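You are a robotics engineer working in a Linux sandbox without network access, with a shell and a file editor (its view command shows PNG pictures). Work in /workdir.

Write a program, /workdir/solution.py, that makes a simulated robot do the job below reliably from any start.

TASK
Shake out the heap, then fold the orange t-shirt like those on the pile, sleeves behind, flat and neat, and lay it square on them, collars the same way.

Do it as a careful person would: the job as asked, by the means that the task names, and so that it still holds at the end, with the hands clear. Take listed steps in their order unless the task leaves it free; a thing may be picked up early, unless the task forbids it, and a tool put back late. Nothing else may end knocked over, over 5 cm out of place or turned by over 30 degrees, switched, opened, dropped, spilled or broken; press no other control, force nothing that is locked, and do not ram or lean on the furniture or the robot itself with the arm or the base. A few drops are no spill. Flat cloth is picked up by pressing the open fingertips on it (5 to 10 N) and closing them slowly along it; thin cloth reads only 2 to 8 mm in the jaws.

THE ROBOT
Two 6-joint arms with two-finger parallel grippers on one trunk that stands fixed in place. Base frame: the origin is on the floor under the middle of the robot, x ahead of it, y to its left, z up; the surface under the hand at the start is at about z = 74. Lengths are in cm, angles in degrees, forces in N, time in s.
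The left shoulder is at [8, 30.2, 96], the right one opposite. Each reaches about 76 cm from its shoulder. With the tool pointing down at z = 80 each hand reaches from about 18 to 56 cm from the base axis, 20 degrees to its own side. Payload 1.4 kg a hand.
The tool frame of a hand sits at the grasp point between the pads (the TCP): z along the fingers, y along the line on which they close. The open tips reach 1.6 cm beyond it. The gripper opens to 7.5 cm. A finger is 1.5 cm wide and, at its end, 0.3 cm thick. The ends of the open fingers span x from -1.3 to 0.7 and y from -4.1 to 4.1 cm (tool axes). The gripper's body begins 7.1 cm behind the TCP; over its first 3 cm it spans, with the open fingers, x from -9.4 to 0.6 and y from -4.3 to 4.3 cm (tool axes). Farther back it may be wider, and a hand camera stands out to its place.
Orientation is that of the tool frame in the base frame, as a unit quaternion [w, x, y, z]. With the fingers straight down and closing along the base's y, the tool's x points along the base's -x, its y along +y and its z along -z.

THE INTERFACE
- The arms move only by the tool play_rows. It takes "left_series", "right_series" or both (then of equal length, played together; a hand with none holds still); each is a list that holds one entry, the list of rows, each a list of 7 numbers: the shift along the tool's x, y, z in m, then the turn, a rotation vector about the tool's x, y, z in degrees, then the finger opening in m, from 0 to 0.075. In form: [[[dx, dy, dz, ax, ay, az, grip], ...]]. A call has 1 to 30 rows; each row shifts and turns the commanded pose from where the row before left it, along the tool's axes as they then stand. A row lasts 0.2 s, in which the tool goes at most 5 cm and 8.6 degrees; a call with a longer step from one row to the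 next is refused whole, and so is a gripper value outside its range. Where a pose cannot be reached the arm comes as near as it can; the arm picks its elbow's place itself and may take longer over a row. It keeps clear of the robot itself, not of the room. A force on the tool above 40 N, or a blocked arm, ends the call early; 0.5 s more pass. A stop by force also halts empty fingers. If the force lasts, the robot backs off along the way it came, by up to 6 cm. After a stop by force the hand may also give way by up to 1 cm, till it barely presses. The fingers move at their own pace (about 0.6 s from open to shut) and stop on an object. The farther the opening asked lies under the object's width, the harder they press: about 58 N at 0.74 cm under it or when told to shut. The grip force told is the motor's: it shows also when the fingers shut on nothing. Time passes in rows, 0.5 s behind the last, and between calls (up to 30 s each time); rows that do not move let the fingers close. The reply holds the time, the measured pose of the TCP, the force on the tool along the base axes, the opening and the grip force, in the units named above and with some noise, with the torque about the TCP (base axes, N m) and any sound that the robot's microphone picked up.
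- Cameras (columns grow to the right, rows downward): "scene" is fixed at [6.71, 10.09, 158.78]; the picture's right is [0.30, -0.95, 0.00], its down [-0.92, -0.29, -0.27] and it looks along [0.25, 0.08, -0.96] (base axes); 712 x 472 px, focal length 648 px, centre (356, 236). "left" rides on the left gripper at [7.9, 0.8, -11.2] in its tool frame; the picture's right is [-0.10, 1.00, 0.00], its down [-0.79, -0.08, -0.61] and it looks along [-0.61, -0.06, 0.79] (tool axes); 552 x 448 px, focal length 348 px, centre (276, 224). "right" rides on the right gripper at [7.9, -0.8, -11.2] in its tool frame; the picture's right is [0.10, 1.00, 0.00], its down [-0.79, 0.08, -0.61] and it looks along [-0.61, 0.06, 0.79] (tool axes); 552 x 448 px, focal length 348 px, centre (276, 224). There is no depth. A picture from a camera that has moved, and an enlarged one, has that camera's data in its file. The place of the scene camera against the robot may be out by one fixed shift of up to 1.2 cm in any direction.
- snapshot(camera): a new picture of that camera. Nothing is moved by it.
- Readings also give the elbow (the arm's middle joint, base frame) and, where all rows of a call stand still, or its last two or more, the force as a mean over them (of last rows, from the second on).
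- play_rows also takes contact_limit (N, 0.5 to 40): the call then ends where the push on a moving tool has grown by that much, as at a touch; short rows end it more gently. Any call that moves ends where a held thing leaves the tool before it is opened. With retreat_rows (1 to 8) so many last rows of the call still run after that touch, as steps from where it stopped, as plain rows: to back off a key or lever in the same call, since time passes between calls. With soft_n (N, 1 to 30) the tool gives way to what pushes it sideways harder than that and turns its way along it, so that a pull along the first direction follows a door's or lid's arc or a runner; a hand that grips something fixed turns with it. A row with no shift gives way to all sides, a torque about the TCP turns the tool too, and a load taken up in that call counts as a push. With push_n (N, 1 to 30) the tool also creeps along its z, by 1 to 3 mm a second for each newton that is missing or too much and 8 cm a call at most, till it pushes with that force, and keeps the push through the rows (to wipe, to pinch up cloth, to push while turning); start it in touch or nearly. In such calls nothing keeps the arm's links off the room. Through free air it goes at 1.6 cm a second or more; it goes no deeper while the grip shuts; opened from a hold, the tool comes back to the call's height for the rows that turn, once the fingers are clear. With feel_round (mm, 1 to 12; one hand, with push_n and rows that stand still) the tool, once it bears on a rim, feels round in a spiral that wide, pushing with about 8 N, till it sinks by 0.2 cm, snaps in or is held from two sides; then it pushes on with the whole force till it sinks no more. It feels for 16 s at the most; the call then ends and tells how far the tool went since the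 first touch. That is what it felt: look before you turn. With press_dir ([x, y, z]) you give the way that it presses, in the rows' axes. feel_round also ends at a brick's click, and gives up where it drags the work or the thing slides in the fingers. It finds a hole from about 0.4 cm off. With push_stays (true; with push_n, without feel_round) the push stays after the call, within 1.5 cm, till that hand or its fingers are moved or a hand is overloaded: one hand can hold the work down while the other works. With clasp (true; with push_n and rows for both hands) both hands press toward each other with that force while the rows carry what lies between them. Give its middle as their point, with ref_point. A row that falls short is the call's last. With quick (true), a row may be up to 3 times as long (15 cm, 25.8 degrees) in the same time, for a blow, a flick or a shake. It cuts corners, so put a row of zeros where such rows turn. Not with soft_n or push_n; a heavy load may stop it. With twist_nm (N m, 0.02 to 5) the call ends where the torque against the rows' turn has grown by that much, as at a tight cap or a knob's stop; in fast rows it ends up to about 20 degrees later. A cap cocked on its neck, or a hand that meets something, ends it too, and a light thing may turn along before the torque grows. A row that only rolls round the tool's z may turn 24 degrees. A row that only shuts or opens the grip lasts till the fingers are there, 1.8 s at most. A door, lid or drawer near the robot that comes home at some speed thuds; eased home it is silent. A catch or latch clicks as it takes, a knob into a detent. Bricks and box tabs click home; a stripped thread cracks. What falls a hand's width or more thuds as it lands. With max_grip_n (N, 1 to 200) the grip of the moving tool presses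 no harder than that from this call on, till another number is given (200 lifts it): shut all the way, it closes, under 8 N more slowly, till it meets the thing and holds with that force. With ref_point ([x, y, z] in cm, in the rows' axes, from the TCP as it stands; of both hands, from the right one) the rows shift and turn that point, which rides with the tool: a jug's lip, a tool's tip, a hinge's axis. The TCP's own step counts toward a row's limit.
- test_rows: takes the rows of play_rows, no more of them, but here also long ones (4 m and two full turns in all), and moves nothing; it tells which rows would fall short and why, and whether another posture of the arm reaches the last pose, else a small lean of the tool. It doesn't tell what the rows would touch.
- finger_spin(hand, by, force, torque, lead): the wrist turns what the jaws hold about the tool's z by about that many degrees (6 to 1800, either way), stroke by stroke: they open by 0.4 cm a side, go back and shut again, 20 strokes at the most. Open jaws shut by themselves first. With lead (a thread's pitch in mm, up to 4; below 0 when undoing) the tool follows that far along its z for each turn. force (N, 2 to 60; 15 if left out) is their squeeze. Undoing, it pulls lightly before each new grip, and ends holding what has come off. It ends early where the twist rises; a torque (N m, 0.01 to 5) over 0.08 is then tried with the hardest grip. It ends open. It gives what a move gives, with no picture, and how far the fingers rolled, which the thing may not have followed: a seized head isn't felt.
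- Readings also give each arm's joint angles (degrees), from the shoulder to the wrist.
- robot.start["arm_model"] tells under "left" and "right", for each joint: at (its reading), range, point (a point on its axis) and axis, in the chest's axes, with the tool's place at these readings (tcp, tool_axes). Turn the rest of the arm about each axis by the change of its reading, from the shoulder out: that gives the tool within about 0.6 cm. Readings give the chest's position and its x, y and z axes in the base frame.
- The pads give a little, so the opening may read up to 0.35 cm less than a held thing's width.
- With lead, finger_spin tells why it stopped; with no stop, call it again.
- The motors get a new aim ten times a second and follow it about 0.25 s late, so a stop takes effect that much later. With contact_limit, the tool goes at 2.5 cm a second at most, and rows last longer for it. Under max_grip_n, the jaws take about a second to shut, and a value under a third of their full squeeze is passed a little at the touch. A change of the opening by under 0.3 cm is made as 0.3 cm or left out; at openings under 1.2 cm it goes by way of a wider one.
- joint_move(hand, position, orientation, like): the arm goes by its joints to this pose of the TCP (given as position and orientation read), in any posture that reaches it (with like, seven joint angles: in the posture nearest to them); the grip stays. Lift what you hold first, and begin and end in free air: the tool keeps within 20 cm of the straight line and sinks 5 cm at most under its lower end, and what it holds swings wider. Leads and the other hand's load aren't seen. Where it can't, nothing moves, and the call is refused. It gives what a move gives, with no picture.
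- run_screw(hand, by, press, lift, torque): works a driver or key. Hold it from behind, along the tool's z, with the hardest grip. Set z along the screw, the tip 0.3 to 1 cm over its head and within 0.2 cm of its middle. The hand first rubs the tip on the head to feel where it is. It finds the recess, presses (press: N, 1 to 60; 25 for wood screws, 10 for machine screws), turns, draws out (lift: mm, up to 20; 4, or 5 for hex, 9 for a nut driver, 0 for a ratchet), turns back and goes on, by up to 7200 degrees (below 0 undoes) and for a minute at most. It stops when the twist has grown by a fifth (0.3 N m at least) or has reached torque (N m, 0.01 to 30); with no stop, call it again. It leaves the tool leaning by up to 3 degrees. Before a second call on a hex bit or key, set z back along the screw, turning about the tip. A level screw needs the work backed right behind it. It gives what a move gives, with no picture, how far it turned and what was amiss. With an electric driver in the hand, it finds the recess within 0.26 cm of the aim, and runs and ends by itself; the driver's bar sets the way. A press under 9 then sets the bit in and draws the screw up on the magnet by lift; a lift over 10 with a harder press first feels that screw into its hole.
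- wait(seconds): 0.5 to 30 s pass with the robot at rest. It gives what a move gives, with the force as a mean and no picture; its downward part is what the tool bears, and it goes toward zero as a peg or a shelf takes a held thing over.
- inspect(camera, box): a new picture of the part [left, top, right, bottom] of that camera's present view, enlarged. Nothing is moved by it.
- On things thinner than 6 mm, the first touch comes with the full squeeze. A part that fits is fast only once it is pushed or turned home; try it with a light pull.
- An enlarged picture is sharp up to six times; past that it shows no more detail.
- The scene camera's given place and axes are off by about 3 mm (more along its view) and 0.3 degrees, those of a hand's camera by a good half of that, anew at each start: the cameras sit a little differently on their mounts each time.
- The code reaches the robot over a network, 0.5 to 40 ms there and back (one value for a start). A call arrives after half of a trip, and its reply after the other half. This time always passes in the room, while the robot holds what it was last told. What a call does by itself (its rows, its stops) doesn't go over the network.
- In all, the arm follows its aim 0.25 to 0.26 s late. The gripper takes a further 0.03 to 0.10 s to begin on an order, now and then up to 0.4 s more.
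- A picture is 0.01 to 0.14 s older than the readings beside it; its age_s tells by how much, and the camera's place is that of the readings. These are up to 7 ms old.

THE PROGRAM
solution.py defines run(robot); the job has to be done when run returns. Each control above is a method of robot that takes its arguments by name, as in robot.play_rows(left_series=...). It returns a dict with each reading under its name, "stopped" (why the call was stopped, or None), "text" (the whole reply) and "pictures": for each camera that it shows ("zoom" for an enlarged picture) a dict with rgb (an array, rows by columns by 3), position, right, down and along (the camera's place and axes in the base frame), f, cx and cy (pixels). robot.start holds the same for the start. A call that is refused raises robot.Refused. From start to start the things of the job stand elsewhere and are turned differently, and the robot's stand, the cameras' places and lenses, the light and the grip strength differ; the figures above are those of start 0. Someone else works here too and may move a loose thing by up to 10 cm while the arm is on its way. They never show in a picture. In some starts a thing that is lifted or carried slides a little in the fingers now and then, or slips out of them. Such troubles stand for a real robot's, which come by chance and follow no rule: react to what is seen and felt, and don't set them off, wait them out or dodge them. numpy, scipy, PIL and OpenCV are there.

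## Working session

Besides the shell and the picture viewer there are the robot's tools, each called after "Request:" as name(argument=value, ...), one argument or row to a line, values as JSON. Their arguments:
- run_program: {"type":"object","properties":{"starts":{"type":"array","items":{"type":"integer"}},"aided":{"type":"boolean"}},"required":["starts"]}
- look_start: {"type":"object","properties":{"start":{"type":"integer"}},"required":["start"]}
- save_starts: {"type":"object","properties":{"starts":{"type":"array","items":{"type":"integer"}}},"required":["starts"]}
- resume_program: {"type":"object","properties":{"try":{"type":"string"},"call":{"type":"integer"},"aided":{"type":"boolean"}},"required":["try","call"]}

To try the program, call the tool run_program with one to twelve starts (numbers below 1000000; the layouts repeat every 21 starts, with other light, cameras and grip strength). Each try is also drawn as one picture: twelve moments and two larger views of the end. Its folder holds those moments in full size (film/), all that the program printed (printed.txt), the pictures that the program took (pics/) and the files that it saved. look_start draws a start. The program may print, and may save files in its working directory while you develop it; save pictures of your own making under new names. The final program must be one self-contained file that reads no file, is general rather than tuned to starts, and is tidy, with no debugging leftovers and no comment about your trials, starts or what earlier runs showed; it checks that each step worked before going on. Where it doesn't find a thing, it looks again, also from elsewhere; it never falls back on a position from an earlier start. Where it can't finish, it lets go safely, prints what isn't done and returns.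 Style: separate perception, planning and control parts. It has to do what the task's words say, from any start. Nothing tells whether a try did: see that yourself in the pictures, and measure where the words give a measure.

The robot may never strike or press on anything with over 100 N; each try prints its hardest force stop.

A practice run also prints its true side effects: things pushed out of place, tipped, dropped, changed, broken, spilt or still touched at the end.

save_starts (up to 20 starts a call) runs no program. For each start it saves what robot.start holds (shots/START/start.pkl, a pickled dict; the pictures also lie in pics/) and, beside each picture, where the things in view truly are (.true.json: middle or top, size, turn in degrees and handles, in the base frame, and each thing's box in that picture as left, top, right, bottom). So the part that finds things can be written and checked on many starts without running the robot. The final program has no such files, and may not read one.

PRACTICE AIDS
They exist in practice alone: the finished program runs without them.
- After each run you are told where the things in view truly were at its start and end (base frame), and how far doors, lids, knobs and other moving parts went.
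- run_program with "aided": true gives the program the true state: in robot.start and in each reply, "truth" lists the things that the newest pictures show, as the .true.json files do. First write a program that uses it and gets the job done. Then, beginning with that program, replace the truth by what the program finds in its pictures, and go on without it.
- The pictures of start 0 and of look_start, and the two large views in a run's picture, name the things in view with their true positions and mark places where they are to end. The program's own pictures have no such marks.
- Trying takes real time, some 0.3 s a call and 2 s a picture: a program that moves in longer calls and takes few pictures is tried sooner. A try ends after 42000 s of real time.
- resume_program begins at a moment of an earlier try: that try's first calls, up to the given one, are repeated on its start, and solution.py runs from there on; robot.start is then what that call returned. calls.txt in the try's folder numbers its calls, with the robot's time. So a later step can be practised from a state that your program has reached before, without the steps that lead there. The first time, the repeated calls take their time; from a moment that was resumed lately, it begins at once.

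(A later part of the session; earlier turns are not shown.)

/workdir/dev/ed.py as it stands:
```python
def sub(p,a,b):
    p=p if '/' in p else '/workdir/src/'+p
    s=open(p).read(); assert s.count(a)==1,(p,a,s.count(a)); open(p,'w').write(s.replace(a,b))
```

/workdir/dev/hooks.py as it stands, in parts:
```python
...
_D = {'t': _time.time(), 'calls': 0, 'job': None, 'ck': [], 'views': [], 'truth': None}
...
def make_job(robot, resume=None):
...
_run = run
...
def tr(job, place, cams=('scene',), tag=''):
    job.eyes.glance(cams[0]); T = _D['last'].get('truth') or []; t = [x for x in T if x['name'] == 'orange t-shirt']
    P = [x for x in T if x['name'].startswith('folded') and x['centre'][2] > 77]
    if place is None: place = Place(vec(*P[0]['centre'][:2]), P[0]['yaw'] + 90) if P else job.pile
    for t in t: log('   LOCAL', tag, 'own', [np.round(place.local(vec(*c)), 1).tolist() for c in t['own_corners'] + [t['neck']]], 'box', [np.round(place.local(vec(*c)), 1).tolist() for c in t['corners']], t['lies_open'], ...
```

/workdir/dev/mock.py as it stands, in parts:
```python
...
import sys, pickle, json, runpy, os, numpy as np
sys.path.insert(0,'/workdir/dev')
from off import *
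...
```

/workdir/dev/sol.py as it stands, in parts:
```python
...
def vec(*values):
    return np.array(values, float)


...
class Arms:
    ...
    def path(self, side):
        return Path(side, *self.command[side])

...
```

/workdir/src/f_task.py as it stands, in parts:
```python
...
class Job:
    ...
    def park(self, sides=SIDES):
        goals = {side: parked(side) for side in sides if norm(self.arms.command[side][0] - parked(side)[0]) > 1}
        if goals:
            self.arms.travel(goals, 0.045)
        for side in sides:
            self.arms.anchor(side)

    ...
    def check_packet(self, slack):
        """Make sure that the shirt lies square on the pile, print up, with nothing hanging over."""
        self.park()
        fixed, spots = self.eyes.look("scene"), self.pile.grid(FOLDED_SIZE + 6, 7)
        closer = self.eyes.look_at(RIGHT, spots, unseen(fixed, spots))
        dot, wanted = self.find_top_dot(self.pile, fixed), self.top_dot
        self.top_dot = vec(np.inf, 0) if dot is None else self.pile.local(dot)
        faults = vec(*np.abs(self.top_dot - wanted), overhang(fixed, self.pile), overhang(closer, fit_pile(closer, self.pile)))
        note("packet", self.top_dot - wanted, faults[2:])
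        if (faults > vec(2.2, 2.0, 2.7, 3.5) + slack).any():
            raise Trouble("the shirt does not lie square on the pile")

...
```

```bash
cd /workdir; cat src/e_control.py; cat dev/brief.py
```

```text
# ------------------------------------------------------------------ control


class Arms:
    """Drives both hands and keeps track of what they were last told."""

    def __init__(self, robot):
        self.robot, self.state = robot, robot.start
        self.command = {side: (*self.pose(side), OPEN) for side in SIDES}
        self.adrift = set()  # hands whose commanded pose is known only roughly, as a move ended early

    def pose(self, side):
        w, x, y, z = self.state[side + "_orientation"]
        return vec(*self.state[side + "_position"]), Rotation.from_quat([x, y, z, w]).as_matrix()

    def clock(self):
        return self.state["clock"] - self.robot.start["clock"]

    def gap(self, side):
        return self.state[side + "_finger_gap"]

    def holds(self, side):
        return self.command[side][2] == 0 and self.gap(side) > 0.07

    def holders(self):
        return [side for side in SIDES if self.holds(side)]

    def path(self, side):
        return Path(side, *self.command[side])

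    def play(self, poses, **options):
        """Play one row for each (point, frame, grip); a call that ends early is a Trouble."""
        for first in range(0, len(next(iter(poses.values()))), 30):
            series, before = {}, dict(self.command)
            for side, steps in poses.items():
                rows = []
                for point, frame, grip in steps[first:first + 30]:
                    origin, axes, _ = self.command[side]
                    spin = Rotation.from_matrix(axes.T @ frame).as_rotvec(degrees=True)
                    rows.append([*map(float, axes.T @ (point - origin) / 100), *map(float, spin), round(float(grip), 4)])
                    self.command[side] = (point, frame, grip)
                series[side + "_series"] = [rows]
            note("check", self, poses, first)
            try:
                self.state = self.robot.play_rows(**series, **options)
            except self.robot.Refused as refusal:
                self.command = before
                raise Trouble(f"a move was refused: {refusal}")
            note("moved", self, poses)
            if self.state["stopped"] or "out of reach" in self.state["text"]:
                for side in poses:
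                    self.command[side] = (*self.pose(side), min(OPEN, self.gap(side) / 100) * (self.gap(side) > 1.5))
                    self.adrift.add(side)
                raise Trouble(f"a move ended early: {self.state['stopped'] or 'out of reach'}")

    def follow(self, paths, speed=4.6):
        """Play paths together at this many cm a row."""
        if speed > 5:
            self.play(sample_paths(list(paths), speed, 2 * speed), quick=True)
        else:
            self.play(sample_paths(list(paths), speed, 8))

    def travel(self, goals, grip=None, low=None):
        """Swing free hands to their poses, one after the other if they would meet; then straight down to low."""
        plans = []
        for late in (None, *goals):
            paths = {}
            for side in SIDES:
                path = paths[side] = self.path(side)
                path.rise(TABLE + 3).rise(min(85, goals[side][0][2]) if side in goals else 0, fit=True)
                for its_turn in (side != late, side == late):
                    path.swing(*goals[side], grip) if its_turn and side in goals else path.stay(0)
            gap = clearance(*[(paths[side].points, paths[side].frames) for side in SIDES])[2 * len(Path.PARTS):].min()
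            plans.append((gap, paths))
            if gap > 2.5:
                break
        paths = max(plans, key=lambda plan: plan[0])[1]
        if low is not None:
            for side in goals:
                paths[side].stay(0.7).line(*low[side], rows=2, fit=False)
        self.follow([paths[side] for side in goals], speed=8)

    def anchor(self, side):
        """Tell a hand in free air its pose anew, if that has become uncertain."""
        if side in self.adrift:
            point, frame, _ = self.command[side]
            x, y, z, w = Rotation.from_matrix(frame).as_quat().tolist()
            try:
                self.state = self.robot.joint_move(hand=side, position=point.tolist(), orientation=[w, x, y, z],
                                                   like=list(self.state[side + "_joint angles"]))
            except self.robot.Refused:
                return
            note("anchored", side, self.pose(side)[0] - point, angle_between(self.pose(side)[1], frame))
            self.adrift.remove(side)

    def hover(self, poses, opening):
        """Bring the open fingers just over the poses at which they will pinch."""
        self.travel({side: (point + 8 * UP, frame) for side, (point, frame) in poses.items()}, opening,
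                    {side: (point + 2 * UP, frame) for side, (point, frame) in poses.items()})

    def press_and_close(self, poses):
        """Press the open fingertips on the cloth and shut them slowly along it."""
        paths = []
        for side, (point, frame) in poses.items():
            point = point - at_height(0.4 * towards(heading_of(side, point)), 0)
            path = self.path(side).line(point + 1.8 * UP, frame, rows=1, fit=False).line(point, frame, rows=2, fit=False)
            paths.append(path.line(*pressed(side, point, frame), rows=3, fit=False).stay(1))
        rows = sample_paths(paths, 4.6, 8)
        for steps in rows.values():
            point, frame, opening = steps[-1]
            grips = [*np.linspace(opening, 0.015, int(opening / 0.0075))[1:], 0, 0, 0]
            # The hand trembles a little, as rows at rest would each wait for the fingers.
            steps += [(point + (0.16 * (k % 2 == 0) + 0.3 * k / len(grips)) * UP, frame, grip) for k, grip in enumerate(grips)]
        self.play(rows)

    def let_go(self, sides=SIDES):
        """Open the fingers a little, then lift them off the cloth."""
        paths = []
        for side in sides:
            path = self.path(side).stay(2, max(0.03, self.command[side][2]))
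            back = np.clip(radius_of(side, path.end) - 60, 0, 5) * towards(heading_of(side, path.end))
            paths.append(path.line(path.end + at_height(-back, np.clip(110 - path.end[2], 0, 7))))
        if paths:
            self.follow(paths)

    def span(self):
        """How far apart the hands' fingertips are."""
        left, right = (self.pose(side)[0] + TIP * self.command[side][1][:, 2] for side in SIDES)
        return norm(left - right)

    def ridge(self, heading):
        """The ridge that the hands hold now, if it faces this way."""
        return Ridge(self.span() / 2, tuple(wrap(yaw_of(self.command[side][1]) - heading) for side in SIDES))

    def carry(self, ways, speed=4.6, rest=0):
        """Take what the hands hold through these poses, then rest some rows."""
        paths = []
        for side, poses in ways.items():
            path = self.path(side).rise(TABLE + 3)
            for pose in poses:
                path.line(*pose)
            paths.append(path.stay(rest))
        self.follow(paths, speed)

    def whip(self, ways):
        """Throw what the hands hold through these poses, one quick row for each."""
        rows = {side: [] for side in ways}
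        for side, poses in ways.items():
            _, frame, grip = self.command[side]
            for point, wanted in poses:
                spin = Rotation.from_matrix(frame.T @ wanted).as_rotvec(degrees=True)
                frame = frame @ Rotation.from_rotvec(spin * min(1, 20 / max(norm(spin), 1e-6)), degrees=True).as_matrix()
                rows[side].append((point, frame, grip))
        self.play(rows, quick=True)

    def tauten(self, ridge, place, height):
        """Draw the hands apart till the cloth holds them back; gives the ridge at its own length."""
        while ridge.half < 41 and 2 * ridge.half - self.span() < 2.4:
            ridge = ridge.wider(3.6)
            self.carry(ridge.way(place, [(0, height)]), speed=1.8)
        note("taut", 2 * ridge.half, self.span())
        return ridge.wider(-1.3 * (2 * ridge.half - self.span()))

    def _feel_table(self, point, frame):
        """Touch down with the right hand's shut fingertips; gives how far below their reading they really are."""
        point = point + (TABLE - in_tool(point, frame, SHUT_TIP)[:, 2].min()) * UP
        self.travel({RIGHT: (point + 13 * UP, frame)}, 0.0, {RIGHT: (point + 4 * UP, frame)})
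        self.follow([self.path(RIGHT).line(*braced(RIGHT, point, frame, -1.5 * UP), rows=6, fit=False).stay(1)])
        sag = in_tool(*self.pose(RIGHT), SHUT_TIP)[:, 2].min() - TABLE
        note("sag", sag)
        return np.clip(sag, -0.3, 0.2)

    def push_pile(self, pile, push):
        """Push the pile by its board with the right hand, keeping the fingertips just off the table."""
        poses = push_poses(pile, push)
        point, frame, inward = poses[0]
        sag = self._feel_table(point - 4 * inward, frame)
        ways = [(point - 2.5 * inward, frame)] + [(point + inward * min(step, 1), frame)
                                                  for step, (point, frame, inward) in enumerate(poses)]
        raised = 0.0
        for point, frame in ways:
            self.follow([self.path(RIGHT).line(point + (sag + raised) * UP, frame, rows=2, fit=False)], speed=1.8)
            note("step", raised, {RIGHT: self.pose(RIGHT)[0] - point - sag * UP})
            raised += 0.7 * np.clip(point[2] + sag - self.pose(RIGHT)[0][2], -0.7, 0.35)
        path, inward = self.path(RIGHT), poses[-1][2]
        self.follow([path.line(path.end - 3.5 * inward + 0.8 * UP, rows=2, fit=False).line(path.end - inward + 12 * UP)])


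class Eyes:
    """Takes pictures, and remembers how each camera renders the table."""

    def __init__(self, robot, arms):
        self.robot, self.arms, self.wood_colours = robot, arms, {}
        self.wood_colours[LEFT] = View(robot.start["pictures"][LEFT], (*arms.pose(LEFT), arms.gap(LEFT))).wood_colour

    def _view(self, camera, picture):
        hand = (*self.arms.pose(camera), self.arms.gap(camera)) if camera in SIDES else None
        view = View(picture, hand, self.wood_colours.get(camera))
        self.wood_colours[camera] = view.wood_colour
        note("view", camera, picture, view)
        return view

    def glance(self, camera):
        return self._view(camera, self.robot.snapshot(camera=camera)["pictures"][camera])

    def look(self, camera):
        """A view from a camera, and a closer, darker one where part of the table is burnt out."""
        views = [self.glance(camera)]
        box = views[0].burnt_box()
        if box:
            views.append(self._view(camera, self.robot.inspect(camera=camera, box=box)["pictures"]["zoom"]))
        return views

    def look_at(self, side, spots, wanted):
        """Views of some spots, above all the wanted ones, from a pose of the hand that is made for them."""
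        self.arms.travel({side: viewpoint(side, spots, wanted, self.arms.command[OTHER[side]])}, 0.0)
        return self.look(side)

    def look_down(self, side, point):
        """Views from just above a point, where the slant of the hand's camera matters least."""
        frame = leaning(side, point + 8 * UP)
        self.arms.travel({side: (point + 8 * UP + at_height(2.5 * frame[:, 0], 0), frame)}, OPEN)
        return self.look(side)
"python3 dev/brief.py RUNPREFIX [starts] : the gist of logs"
import sys,glob,re
for d in sorted(glob.glob(f'/workdir/runs/{sys.argv[1]}_start*'),key=lambda d:int(d.split('start')[1])):
    if sys.argv[2:] and d.split('start')[1] not in sys.argv[2:]: continue
    out=[]; t=''; seen=set()
    for l in open(d+'/log.txt'):
        m=re.search(r' t=([\d.]+)',l)
        if l.startswith('#'):
            if m: t=m.group(1).split('.')[0]
            if 'whip<fling' in l: out.append(f'FLING@{t}')
            if 'carry<turn_round' in l and not out[-1].startswith('TURN'): out.append(f'TURN@{t}')
            if 'whip<shake' in l: out.append('shake')
            continue
        w=l.split()
        if not w: continue
        l=' '.join(w).replace('array','').replace('np.float64','')
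        if w[0]=='taut': out.append(f'S{float(w[2]):.0f}')
        elif w[0]=='landed': out.append(f'l{float(w[1]):.0f}')
        elif w[0]=='hem': out.append('hem-' if w[1]=='None' else f'HEM{w[-1]}')
        elif w[0]=='hover': out.append(w[1].upper())
        elif w[0] in('spread','half','TROUBLE','TIME','CRASH','push','LOCAL','packet','laid','side','anchored') and w[1]!='cost': out.append(f'\n    @{t} '+l[:230].replace('a move ended early: ','')+';')
        elif w[0]=='WARN' and l[:30] not in seen: seen.add(l[:30]); out.append('['+l[5:70]+']')
        elif 'Error' in l: out.append(l)
    print('==',d.split('start')[1],' '.join(out))
```

```bash
cd /workdir; cat > /tmp/e.py <<'EOF'
import sys; sys.path.insert(0,'/workdir/dev')
from ed import sub
sub('src/f_task.py', "vec(2.2, 2.0, 2.7, 3.5)", "vec(2.2, 2.0, 2.7, 5.0)")
EOF
cat dev/ed.py; python3 /tmp/e.py
cat > dev/t_all.py <<'EOF'
TIME_ALLOWED = 950.0
_le = Job.lay_error
def _lay_error(self):
    e = _le(self); tr(self, None, tag='laid'); return e
Job.lay_error = _lay_error
_cp = Job.check_packet
def _check(self, slack):
    self.park(); tr(self, None, tag='free'); _cp(self, slack)
Job.check_packet = _check
_Job = Job
def go(robot):
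    global Job
    job = make_job(robot); _D['limit'] = TIME_ALLOWED + 300
    Job = lambda robot: job
    _run(robot); tr(job, None, tag='end')
EOF
python3 build.py dev dev/t_all.py; cat dev/mock.py; bash dev/dry.sh 3 /workdir/tmp/fake4.py; bash dev/dry.sh 18 /workdir/tmp/fake4.py
```

```text
def sub(p,a,b):
    p=p if '/' in p else '/workdir/src/'+p
    s=open(p).read(); assert s.count(a)==1,(p,a,s.count(a)); open(p,'w').write(s.replace(a,b))
"dry run: python3 dev/mock.py START  (kinematics only; pictures are rendered from a toy world)"
import sys, pickle, json, runpy, os, numpy as np
sys.path.insert(0,'/workdir/dev')
from off import *
class Refused(Exception): pass
class Mock:
    Refused=Refused
    def __init__(s,i):
        s.start=pickle.load(open(f'/workdir/shots/{i}/start.pkl','rb')); s.clock=0; s.i=i; s.pose={}; s.held={}
        for a in SIDES:
            w,x,y,z=s.start[a+'_orientation']; s.pose[a]=[vec(*s.start[a+'_position']),Rotation.from_quat([x,y,z,w]).as_matrix(),.075]
    def reply(s):
        r=dict(s.start); r['pictures']={}; r['text']=''; r['clock']=round(s.clock,1); r['stopped']=None
        for a,(p,R,g) in s.pose.items():
            q=Rotation.from_matrix(R).as_quat(); r[a+'_position']=list(p); r[a+'_orientation']=[q[3],*q[:3]]; r[a+'_finger_gap']=max(g*100,0.3*s.held.get(a,0))
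        return r
    def play_rows(s,left_series=None,right_series=None,quick=False,**kw):
        for a,ser in (('left',left_series),('right',right_series)):
            if ser is None: continue
            rows=ser[0]; assert 1<=len(rows)<=30; k=3 if quick else 1
            for i,row in enumerate(rows):
                if np.linalg.norm(row[:3])>.05*k+1e-9 or np.linalg.norm(row[3:6])>8.6*k or not 0<=row[6]<=.075: raise Refused(f'{a} {i} {row}')
                p,R,g=s.pose[a]; s.held[a]=row[6]==0 and (s.held.get(a,0) or (g>0 and p[2]<82)); s.pose[a]=[p+R@vec(*row[:3])*100,R@Rotation.from_rotvec(row[3:6],degrees=True).as_matrix(),row[6]]
        s.clock+=.2*len(rows)+.5
        return s.reply()
    def joint_move(s,hand,position,orientation,like=None): return s.reply()
    def wait(s,seconds): s.clock+=seconds; return s.reply()
    def snapshot(s,camera): return {'pictures':{camera:s.start['pictures'][camera]}}
    def inspect(s,camera,box): return {'pictures':{'zoom':s.start['pictures'][camera]}}
if __name__=='__main__':
    G={}; exec(open('/workdir/solution.py').read(),G); G['START']=int(sys.argv[1]); G['true_pile']=true_pile
    if len(sys.argv)>2: exec(open(sys.argv[2]).read(),G)
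    G['run'](Mock(int(sys.argv[1])))
#134 [travel<park<tidy_up] 0s t=219.4 | r [ 18.2 -53.  100. 
#207 [travel<park<tidy_up] 0s t=280.5 | r [ 18.2 -53.  100. 
```

```bash
cd /workdir; rm -rf src_054; cp -r src src_054
```

```text
(no output)
```

Request:
run_program(
  starts=[101,102,103,104,105,106,107,108,109,110,111,112],
  aided=true,
)

```text
start 101: the program ran to its end; ended at 838 s after 523 calls; force stops 0; side effects: none; picture: runs/054_start101/film.png
truly, at the start (base frame, cm): orange t-shirt middle [27.6, 20.5, 78.1], its own corners (two of the hem, then the upper outer ends) [[37.1, 21.8, 74.9], [26.8, 18.3, 74.1], [36.3, 31.2, 74.8], [35.2, 14.1, 74.1]], the middle of its top edge [17.0, 23.9, 74.4], 12% lying open; folded orange t-shirt middle [43.8, -36.0, 77.9], turned -93.0 degrees; folded orange t-shirt middle [43.2, -35.4, 76.0], turned -96.0 degrees; shirt board middle [43.6, -35.8, 74.5], turned -95.0 degrees
truly, at the end (base frame, cm): orange t-shirt middle [40.0, -37.1, 79.9], its own corners (two of the hem, then the upper outer ends) [[54.4, -31.9, 79.1], [52.1, -47.2, 79.5], [47.1, -37.7, 79.4], [42.0, -39.1, 79.0]], the middle of its top edge [58.4, -38.1, 79.1], 31% lying open; folded orange t-shirt middle [44.7, -35.3, 77.9], turned -97.0 degrees; folded orange t-shirt middle [44.2, -34.7, 76.0], turned -100.0 degrees; shirt board middle [44.7, -34.1, 74.5], turned -100.0 degrees
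truly, parts that move: left curtain slides from 0 (shut) to 806 (open) mm: 644.6 at the start, 644.6 to 644.6 on the way, 644.6 at the end
This go failed: the shirt does not lie square on the pile
Not done: the shirt does not lie neatly folded on the pile

start 102: the program ran to its end; ended at 978 s after 625 calls; force stops 0; side effects: none; picture: runs/054_start102/film.png
truly, at the start (base frame, cm): orange t-shirt middle [27.6, 15.5, 78.1], its own corners (two of the hem, then the upper outer ends) [[37.1, 16.8, 74.9], [26.8, 13.3, 74.1], [36.3, 26.2, 74.8], [35.2, 9.1, 74.1]], the middle of its top edge [17.0, 18.9, 74.4], 12% lying open; folded orange t-shirt middle [39.6, -36.6, 77.9], turned -77.0 degrees; folded orange t-shirt middle [38.9, -36.1, 76.0], turned -80.0 degrees; shirt board middle [39.4, -36.4, 74.5], turned -78.0 degrees
truly, at the end (base frame, cm): orange t-shirt middle [44.9, 27.7, 77.1], its own corners (two of the hem, then the upper outer ends) [[54.0, 46.9, 74.6], [45.3, 20.4, 74.1], [41.3, 16.8, 79.5], [40.6, 37.1, 80.5]], the middle of its top edge [37.0, 31.2, 75.5], 23% lying open; folded orange t-shirt middle [40.4, -35.4, 77.9], turned -70.0 degrees; folded orange t-shirt middle [39.7, -35.1, 76.0], turned -72.0 degrees; shirt board middle [40.3, -35.3, 74.5], turned -71.0 degrees
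This go failed: the fold across is not neat
This go failed: the shirt does not lie square on the pile
This go failed: the hem was not found
Not done: the shirt does not lie neatly folded on the pile

start 103: the program ran to its end; ended at 425 s after 290 calls; force stops 0; side effects: none; picture: runs/054_start103/film.png
truly, at the start (base frame, cm): orange t-shirt middle [31.4, 23.5, 78.1], its own corners (two of the hem, then the upper outer ends) [[21.9, 22.2, 74.9], [32.2, 25.7, 74.1], [22.7, 12.8, 74.8], [23.8, 29.9, 74.1]], the middle of its top edge [42.0, 20.1, 74.4], 12% lying open; folded orange t-shirt middle [46.2, -31.5, 77.9], turned -66.0 degrees; folded orange t-shirt middle [45.4, -31.3, 76.0], turned -68.0 degrees; shirt board middle [45.9, -31.4, 74.5], turned -67.0 degrees
truly, at the end (base frame, cm): orange t-shirt middle [44.3, -34.3, 80.4], its own corners (two of the hem, then the upper outer ends) [[52.9, -29.9, 79.2], [57.0, -38.1, 79.6], [51.9, -31.4, 79.4], [47.2, -33.4, 79.6]], the middle of its top edge [60.0, -24.7, 79.2], 30% lying open; folded orange t-shirt middle [45.3, -32.6, 77.9], turned -62.0 degrees; folded orange t-shirt middle [44.5, -32.4, 76.0], turned -64.0 degrees; shirt board middle [44.8, -31.4, 74.5], turned -66.0 degrees

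start 104: the program ran to its end; ended at 805 s after 448 calls; force stops 0; side effects: none; picture: runs/054_start104/film.png
truly, at the start (base frame, cm): orange t-shirt middle [32.4, 16.4, 78.6], its own corners (two of the hem, then the upper outer ends) [[42.2, 12.1, 74.2], [39.0, 14.0, 74.1], [42.0, 20.3, 77.0], [41.9, 18.9, 74.4]], the middle of its top edge [26.6, 18.5, 81.9], 12% lying open
truly, at the end (base frame, cm): orange t-shirt middle [45.9, 35.4, 77.5], its own corners (two of the hem, then the upper outer ends) [[40.6, 40.1, 84.9], [40.2, 47.4, 74.7], [42.0, 13.4, 75.0], [53.6, 41.0, 76.9]], the middle of its top edge [58.3, 38.2, 74.2], 20% lying open; folded orange t-shirt middle [47.7, -34.9, 77.9], turned -98.0 degrees; folded orange t-shirt middle [47.2, -34.2, 76.0], turned -101.0 degrees; shirt board middle [47.6, -34.6, 74.5], turned -99.0 degrees
truly, parts that move: left curtain slides from 0 (shut) to 806 (open) mm: 644.6 at the start, 644.6 to 644.6 on the way, 644.6 at the end
This go failed: the shirt would not lie flat
Not done: the shirt does not lie neatly folded on the pile

start 105: the program ran to its end; ended at 966 s after 540 calls; force stops 0; side effects: none; picture: runs/054_start105/film.png
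truly, at the start (base frame, cm): orange t-shirt middle [32.4, 16.4, 78.6], its own corners (two of the hem, then the upper outer ends) [[42.2, 12.1, 74.2], [39.0, 14.0, 74.1], [42.0, 20.3, 77.0], [41.9, 18.9, 74.4]], the middle of its top edge [26.6, 18.5, 81.9], 12% lying open; folded orange t-shirt middle [47.3, -39.5, 77.9], turned -107.0 degrees; folded orange t-shirt middle [46.9, -38.7, 76.0], turned -109.0 degrees; shirt board middle [47.2, -39.2, 74.5], turned -108.0 degrees
truly, at the end (base frame, cm): orange t-shirt middle [45.1, 24.9, 77.9], its own corners (two of the hem, then the upper outer ends) [[38.5, 43.5, 74.2], [52.2, 15.7, 74.1], [43.2, 15.0, 75.0], [45.1, 37.4, 82.3]], the middle of its top edge [35.9, 20.2, 75.0], 19% lying open; folded orange t-shirt middle [47.3, -39.5, 77.9], turned -107.0 degrees; folded orange t-shirt middle [46.9, -38.7, 76.0], turned -109.0 degrees; shirt board middle [47.2, -39.2, 74.5], turned -108.0 degrees
truly, parts that move: left curtain slides from 0 (shut) to 806 (open) mm: 644.6 at the start, 644.6 to 644.6 on the way, 644.6 at the end
This go failed: the hem was not found
Not done: the shirt does not lie neatly folded on the pile

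start 106: the program ran to its end; ended at 966 s after 556 calls; force stops 0; side effects: none; picture: runs/054_start106/film.png
truly, at the start (base frame, cm): orange t-shirt middle [32.4, 16.4, 78.6], its own corners (two of the hem, then the upper outer ends) [[42.2, 12.1, 74.2], [39.0, 14.0, 74.1], [42.0, 20.3, 77.0], [41.9, 18.9, 74.4]], the middle of its top edge [26.6, 18.5, 81.9], 12% lying open; folded orange t-shirt middle [45.9, -33.7, 77.9], turned -79.0 degrees; folded orange t-shirt middle [45.2, -33.2, 76.0], turned -82.0 degrees; shirt board middle [45.7, -33.5, 74.5], turned -80.0 degrees
truly, at the end (base frame, cm): orange t-shirt middle [43.4, 26.0, 77.2], its own corners (two of the hem, then the upper outer ends) [[38.3, 8.2, 74.2], [48.0, 12.7, 78.8], [49.1, 24.2, 74.1], [43.5, 42.8, 77.0]], the middle of its top edge [48.6, 42.0, 74.6], 19% lying open; folded orange t-shirt middle [45.9, -33.7, 77.9], turned -79.0 degrees; folded orange t-shirt middle [45.2, -33.2, 76.0], turned -82.0 degrees; shirt board middle [45.7, -33.5, 74.5], turned -80.0 degrees
truly, parts that move: left curtain slides from 0 (shut) to 806 (open) mm: 644.6 at the start, 644.6 to 644.6 on the way, 644.6 at the end
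This go failed: the hem was not found
Not done: the shirt does not lie neatly folded on the pile

start 107: the program ran to its end; ended at 971 s after 567 calls; force stops 0; side effects: none; picture: runs/054_start107/film.png
truly, at the start (base frame, cm): orange t-shirt middle [32.4, 16.4, 78.6], its own corners (two of the hem, then the upper outer ends) [[42.2, 12.1, 74.2], [39.0, 14.0, 74.1], [42.0, 20.3, 77.0], [41.9, 18.9, 74.4]], the middle of its top edge [26.6, 18.5, 81.9], 12% lying open; folded orange t-shirt middle [50.0, -36.1, 77.9], turned -95.0 degrees; folded orange t-shirt middle [49.5, -35.5, 76.0], turned -98.0 degrees; shirt board middle [49.9, -35.9, 74.5], turned -96.0 degrees
truly, at the end (base frame, cm): orange t-shirt middle [45.7, -37.8, 79.8], its own corners (two of the hem, then the upper outer ends) [[56.9, -34.4, 79.1], [48.9, -50.3, 79.9], [55.3, -45.1, 79.0], [49.1, -30.8, 79.2]], the middle of its top edge [64.8, -37.4, 79.1], 31% lying open; folded orange t-shirt middle [50.3, -35.9, 77.9], turned -97.0 degrees; folded orange t-shirt middle [49.8, -35.2, 76.0], turned -100.0 degrees
truly, parts that move: left curtain slides from 0 (shut) to 806 (open) mm: 644.6 at the start, 644.6 to 644.6 on the way, 644.6 at the end
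This go failed: the shirt does not lie square on the pile
Not done: the shirt does not lie neatly folded on the pile

start 108: the program ran to its end; ended at 961 s after 589 calls; force stops 0; side effects: none; picture: runs/054_start108/film.png
truly, at the start (base frame, cm): orange t-shirt middle [31.4, 23.5, 78.1], its own corners (two of the hem, then the upper outer ends) [[21.9, 22.2, 74.9], [32.2, 25.7, 74.1], [22.7, 12.8, 74.8], [23.8, 29.9, 74.1]], the middle of its top edge [42.0, 20.1, 74.4], 12% lying open; folded orange t-shirt middle [49.6, -30.2, 77.9], turned -73.0 degrees; folded orange t-shirt middle [48.8, -29.8, 76.0], turned -76.0 degrees; shirt board middle [49.4, -30.0, 74.5], turned -75.0 degrees
truly, at the end (base frame, cm): orange t-shirt middle [42.7, 24.6, 77.1], its own corners (two of the hem, then the upper outer ends) [[50.3, 41.5, 74.9], [47.2, 39.0, 81.9], [42.5, 9.7, 74.3], [35.6, 25.5, 78.2]], the middle of its top edge [43.7, 14.0, 84.3], 19% lying open
truly, parts that move: left curtain slides from 0 (shut) to 806 (open) mm: 644.6 at the start, 644.6 to 644.6 on the way, 644.6 at the end
This go failed: the hem was not found
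Not done: the shirt does not lie neatly folded on the pile

start 109: the program ran to its end; ended at 369 s after 236 calls; force stops 0; side effects: none; picture: runs/054_start109/film.png
truly, at the start (base frame, cm): orange t-shirt middle [32.4, 16.3, 78.6], its own corners (two of the hem, then the upper outer ends) [[42.2, 12.1, 74.2], [39.0, 14.0, 74.1], [42.0, 20.3, 77.0], [41.9, 18.9, 74.4]], the middle of its top edge [26.6, 18.4, 81.9], 12% lying open
truly, at the end (base frame, cm): orange t-shirt middle [44.8, -38.1, 79.8], its own corners (two of the hem, then the upper outer ends) [[57.8, -38.5, 79.1], [52.6, -49.6, 79.1], [49.4, -39.6, 79.1], [53.7, -31.2, 79.0]], the middle of its top edge [62.5, -42.4, 79.1], 31% lying open; folded orange t-shirt middle [48.6, -36.8, 77.9], turned -105.0 degrees; folded orange t-shirt middle [48.2, -36.1, 76.0], turned -107.0 degrees; shirt board middle [48.6, -36.5, 74.5], turned -106.0 degrees
truly, parts that move: left curtain slides from 0 (shut) to 806 (open) mm: 644.6 at the start, 644.6 to 644.6 on the way, 644.6 at the end

start 110: the program ran to its end; ended at 965 s after 619 calls; force stops 1, the hardest at 51 N; side effects: none; picture: runs/054_start110/film.png
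truly, at the start (base frame, cm): orange t-shirt middle [27.6, 20.5, 78.1], its own corners (two of the hem, then the upper outer ends) [[37.1, 21.8, 74.9], [26.8, 18.3, 74.1], [36.3, 31.2, 74.8], [35.2, 14.1, 74.1]], the middle of its top edge [17.0, 23.9, 74.4], 12% lying open; folded orange t-shirt middle [46.4, -31.7, 77.9], turned -77.0 degrees; folded orange t-shirt middle [45.7, -31.3, 76.0], turned -79.0 degrees; shirt board middle [46.2, -31.5, 74.5], turned -78.0 degrees
truly, at the end (base frame, cm): orange t-shirt middle [43.1, 25.1, 77.0], its own corners (two of the hem, then the upper outer ends) [[45.3, 14.6, 74.1], [42.7, 13.1, 81.0], [44.6, 12.4, 74.1], [37.7, 38.4, 75.5]], the middle of its top edge [46.4, 36.9, 74.4], 20% lying open
truly, parts that move: left curtain slides from 0 (shut) to 806 (open) mm: 644.6 at the start, 644.6 to 644.6 on the way, 644.6 at the end
This go failed: the cloth lies out of reach
This go failed: the hem was not found
Not done: the shirt does not lie neatly folded on the pile

start 111: the program ran to its end; ended at 688 s after 440 calls; force stops 2, the hardest at 46 N; side effects: none; picture: runs/054_start111/film.png
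truly, at the start (base frame, cm): orange t-shirt middle [31.4, 18.5, 78.1], its own corners (two of the hem, then the upper outer ends) [[21.9, 17.2, 74.9], [32.2, 20.7, 74.1], [22.7, 7.8, 74.8], [23.8, 24.9, 74.1]], the middle of its top edge [42.0, 15.1, 74.4], 12% lying open; folded orange t-shirt middle [51.0, -35.1, 77.9], turned -98.0 degrees; folded orange t-shirt middle [50.5, -34.4, 76.0], turned -101.0 degrees; shirt board middle [50.9, -34.8, 74.5], turned -100.0 degrees
truly, at the end (base frame, cm): orange t-shirt middle [47.5, -34.6, 80.1], its own corners (two of the hem, then the upper outer ends) [[64.0, -28.6, 79.1], [52.2, -49.9, 77.0], [54.3, -39.9, 79.0], [53.8, -29.7, 79.0]], the middle of its top edge [64.4, -38.2, 79.1], 31% lying open; folded orange t-shirt middle [48.7, -33.5, 77.9], turned -99.0 degrees; folded orange t-shirt middle [48.2, -32.8, 76.0], turned -102.0 degrees; shirt board middle [48.6, -33.2, 74.5], turned -100.0 degrees
truly, parts that move: left curtain slides from 0 (shut) to 806 (open) mm: 644.6 at the start, 644.6 to 644.6 on the way, 644.6 at the end
This go failed: the shirt does not lie square on the pile
Not done: the shirt does not lie neatly folded on the pile

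start 112: the program ran to its end; ended at 872 s after 470 calls; force stops 0; side effects: none; picture: runs/054_start112/film.png
truly, at the start (base frame, cm): orange t-shirt middle [27.6, 20.5, 78.1], its own corners (two of the hem, then the upper outer ends) [[37.1, 21.8, 74.9], [26.8, 18.3, 74.1], [36.3, 31.2, 74.8], [35.2, 14.1, 74.1]], the middle of its top edge [17.0, 23.9, 74.4], 12% lying open; folded orange t-shirt middle [40.9, -32.3, 77.9], turned -88.0 degrees; folded orange t-shirt middle [40.3, -31.7, 76.0], turned -91.0 degrees
truly, at the end (base frame, cm): orange t-shirt middle [48.4, 38.1, 77.3], its own corners (two of the hem, then the upper outer ends) [[40.8, 38.7, 78.5], [42.2, 40.9, 80.3], [51.4, 37.5, 74.1], [53.1, 26.5, 77.9]], the middle of its top edge [62.0, 23.5, 74.2], 18% lying open; folded orange t-shirt middle [40.9, -32.3, 77.9], turned -88.0 degrees; folded orange t-shirt middle [40.3, -31.7, 76.0], turned -91.0 degrees; shirt board middle [40.8, -32.0, 74.5], turned -89.0 degrees
truly, parts that move: left curtain slides from 0 (shut) to 806 (open) mm: 644.6 at the start, 644.6 to 644.6 on the way, 644.6 at the end
This go failed: the shirt would not lie flat
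Not done: the shirt does not lie neatly folded on the pile
```

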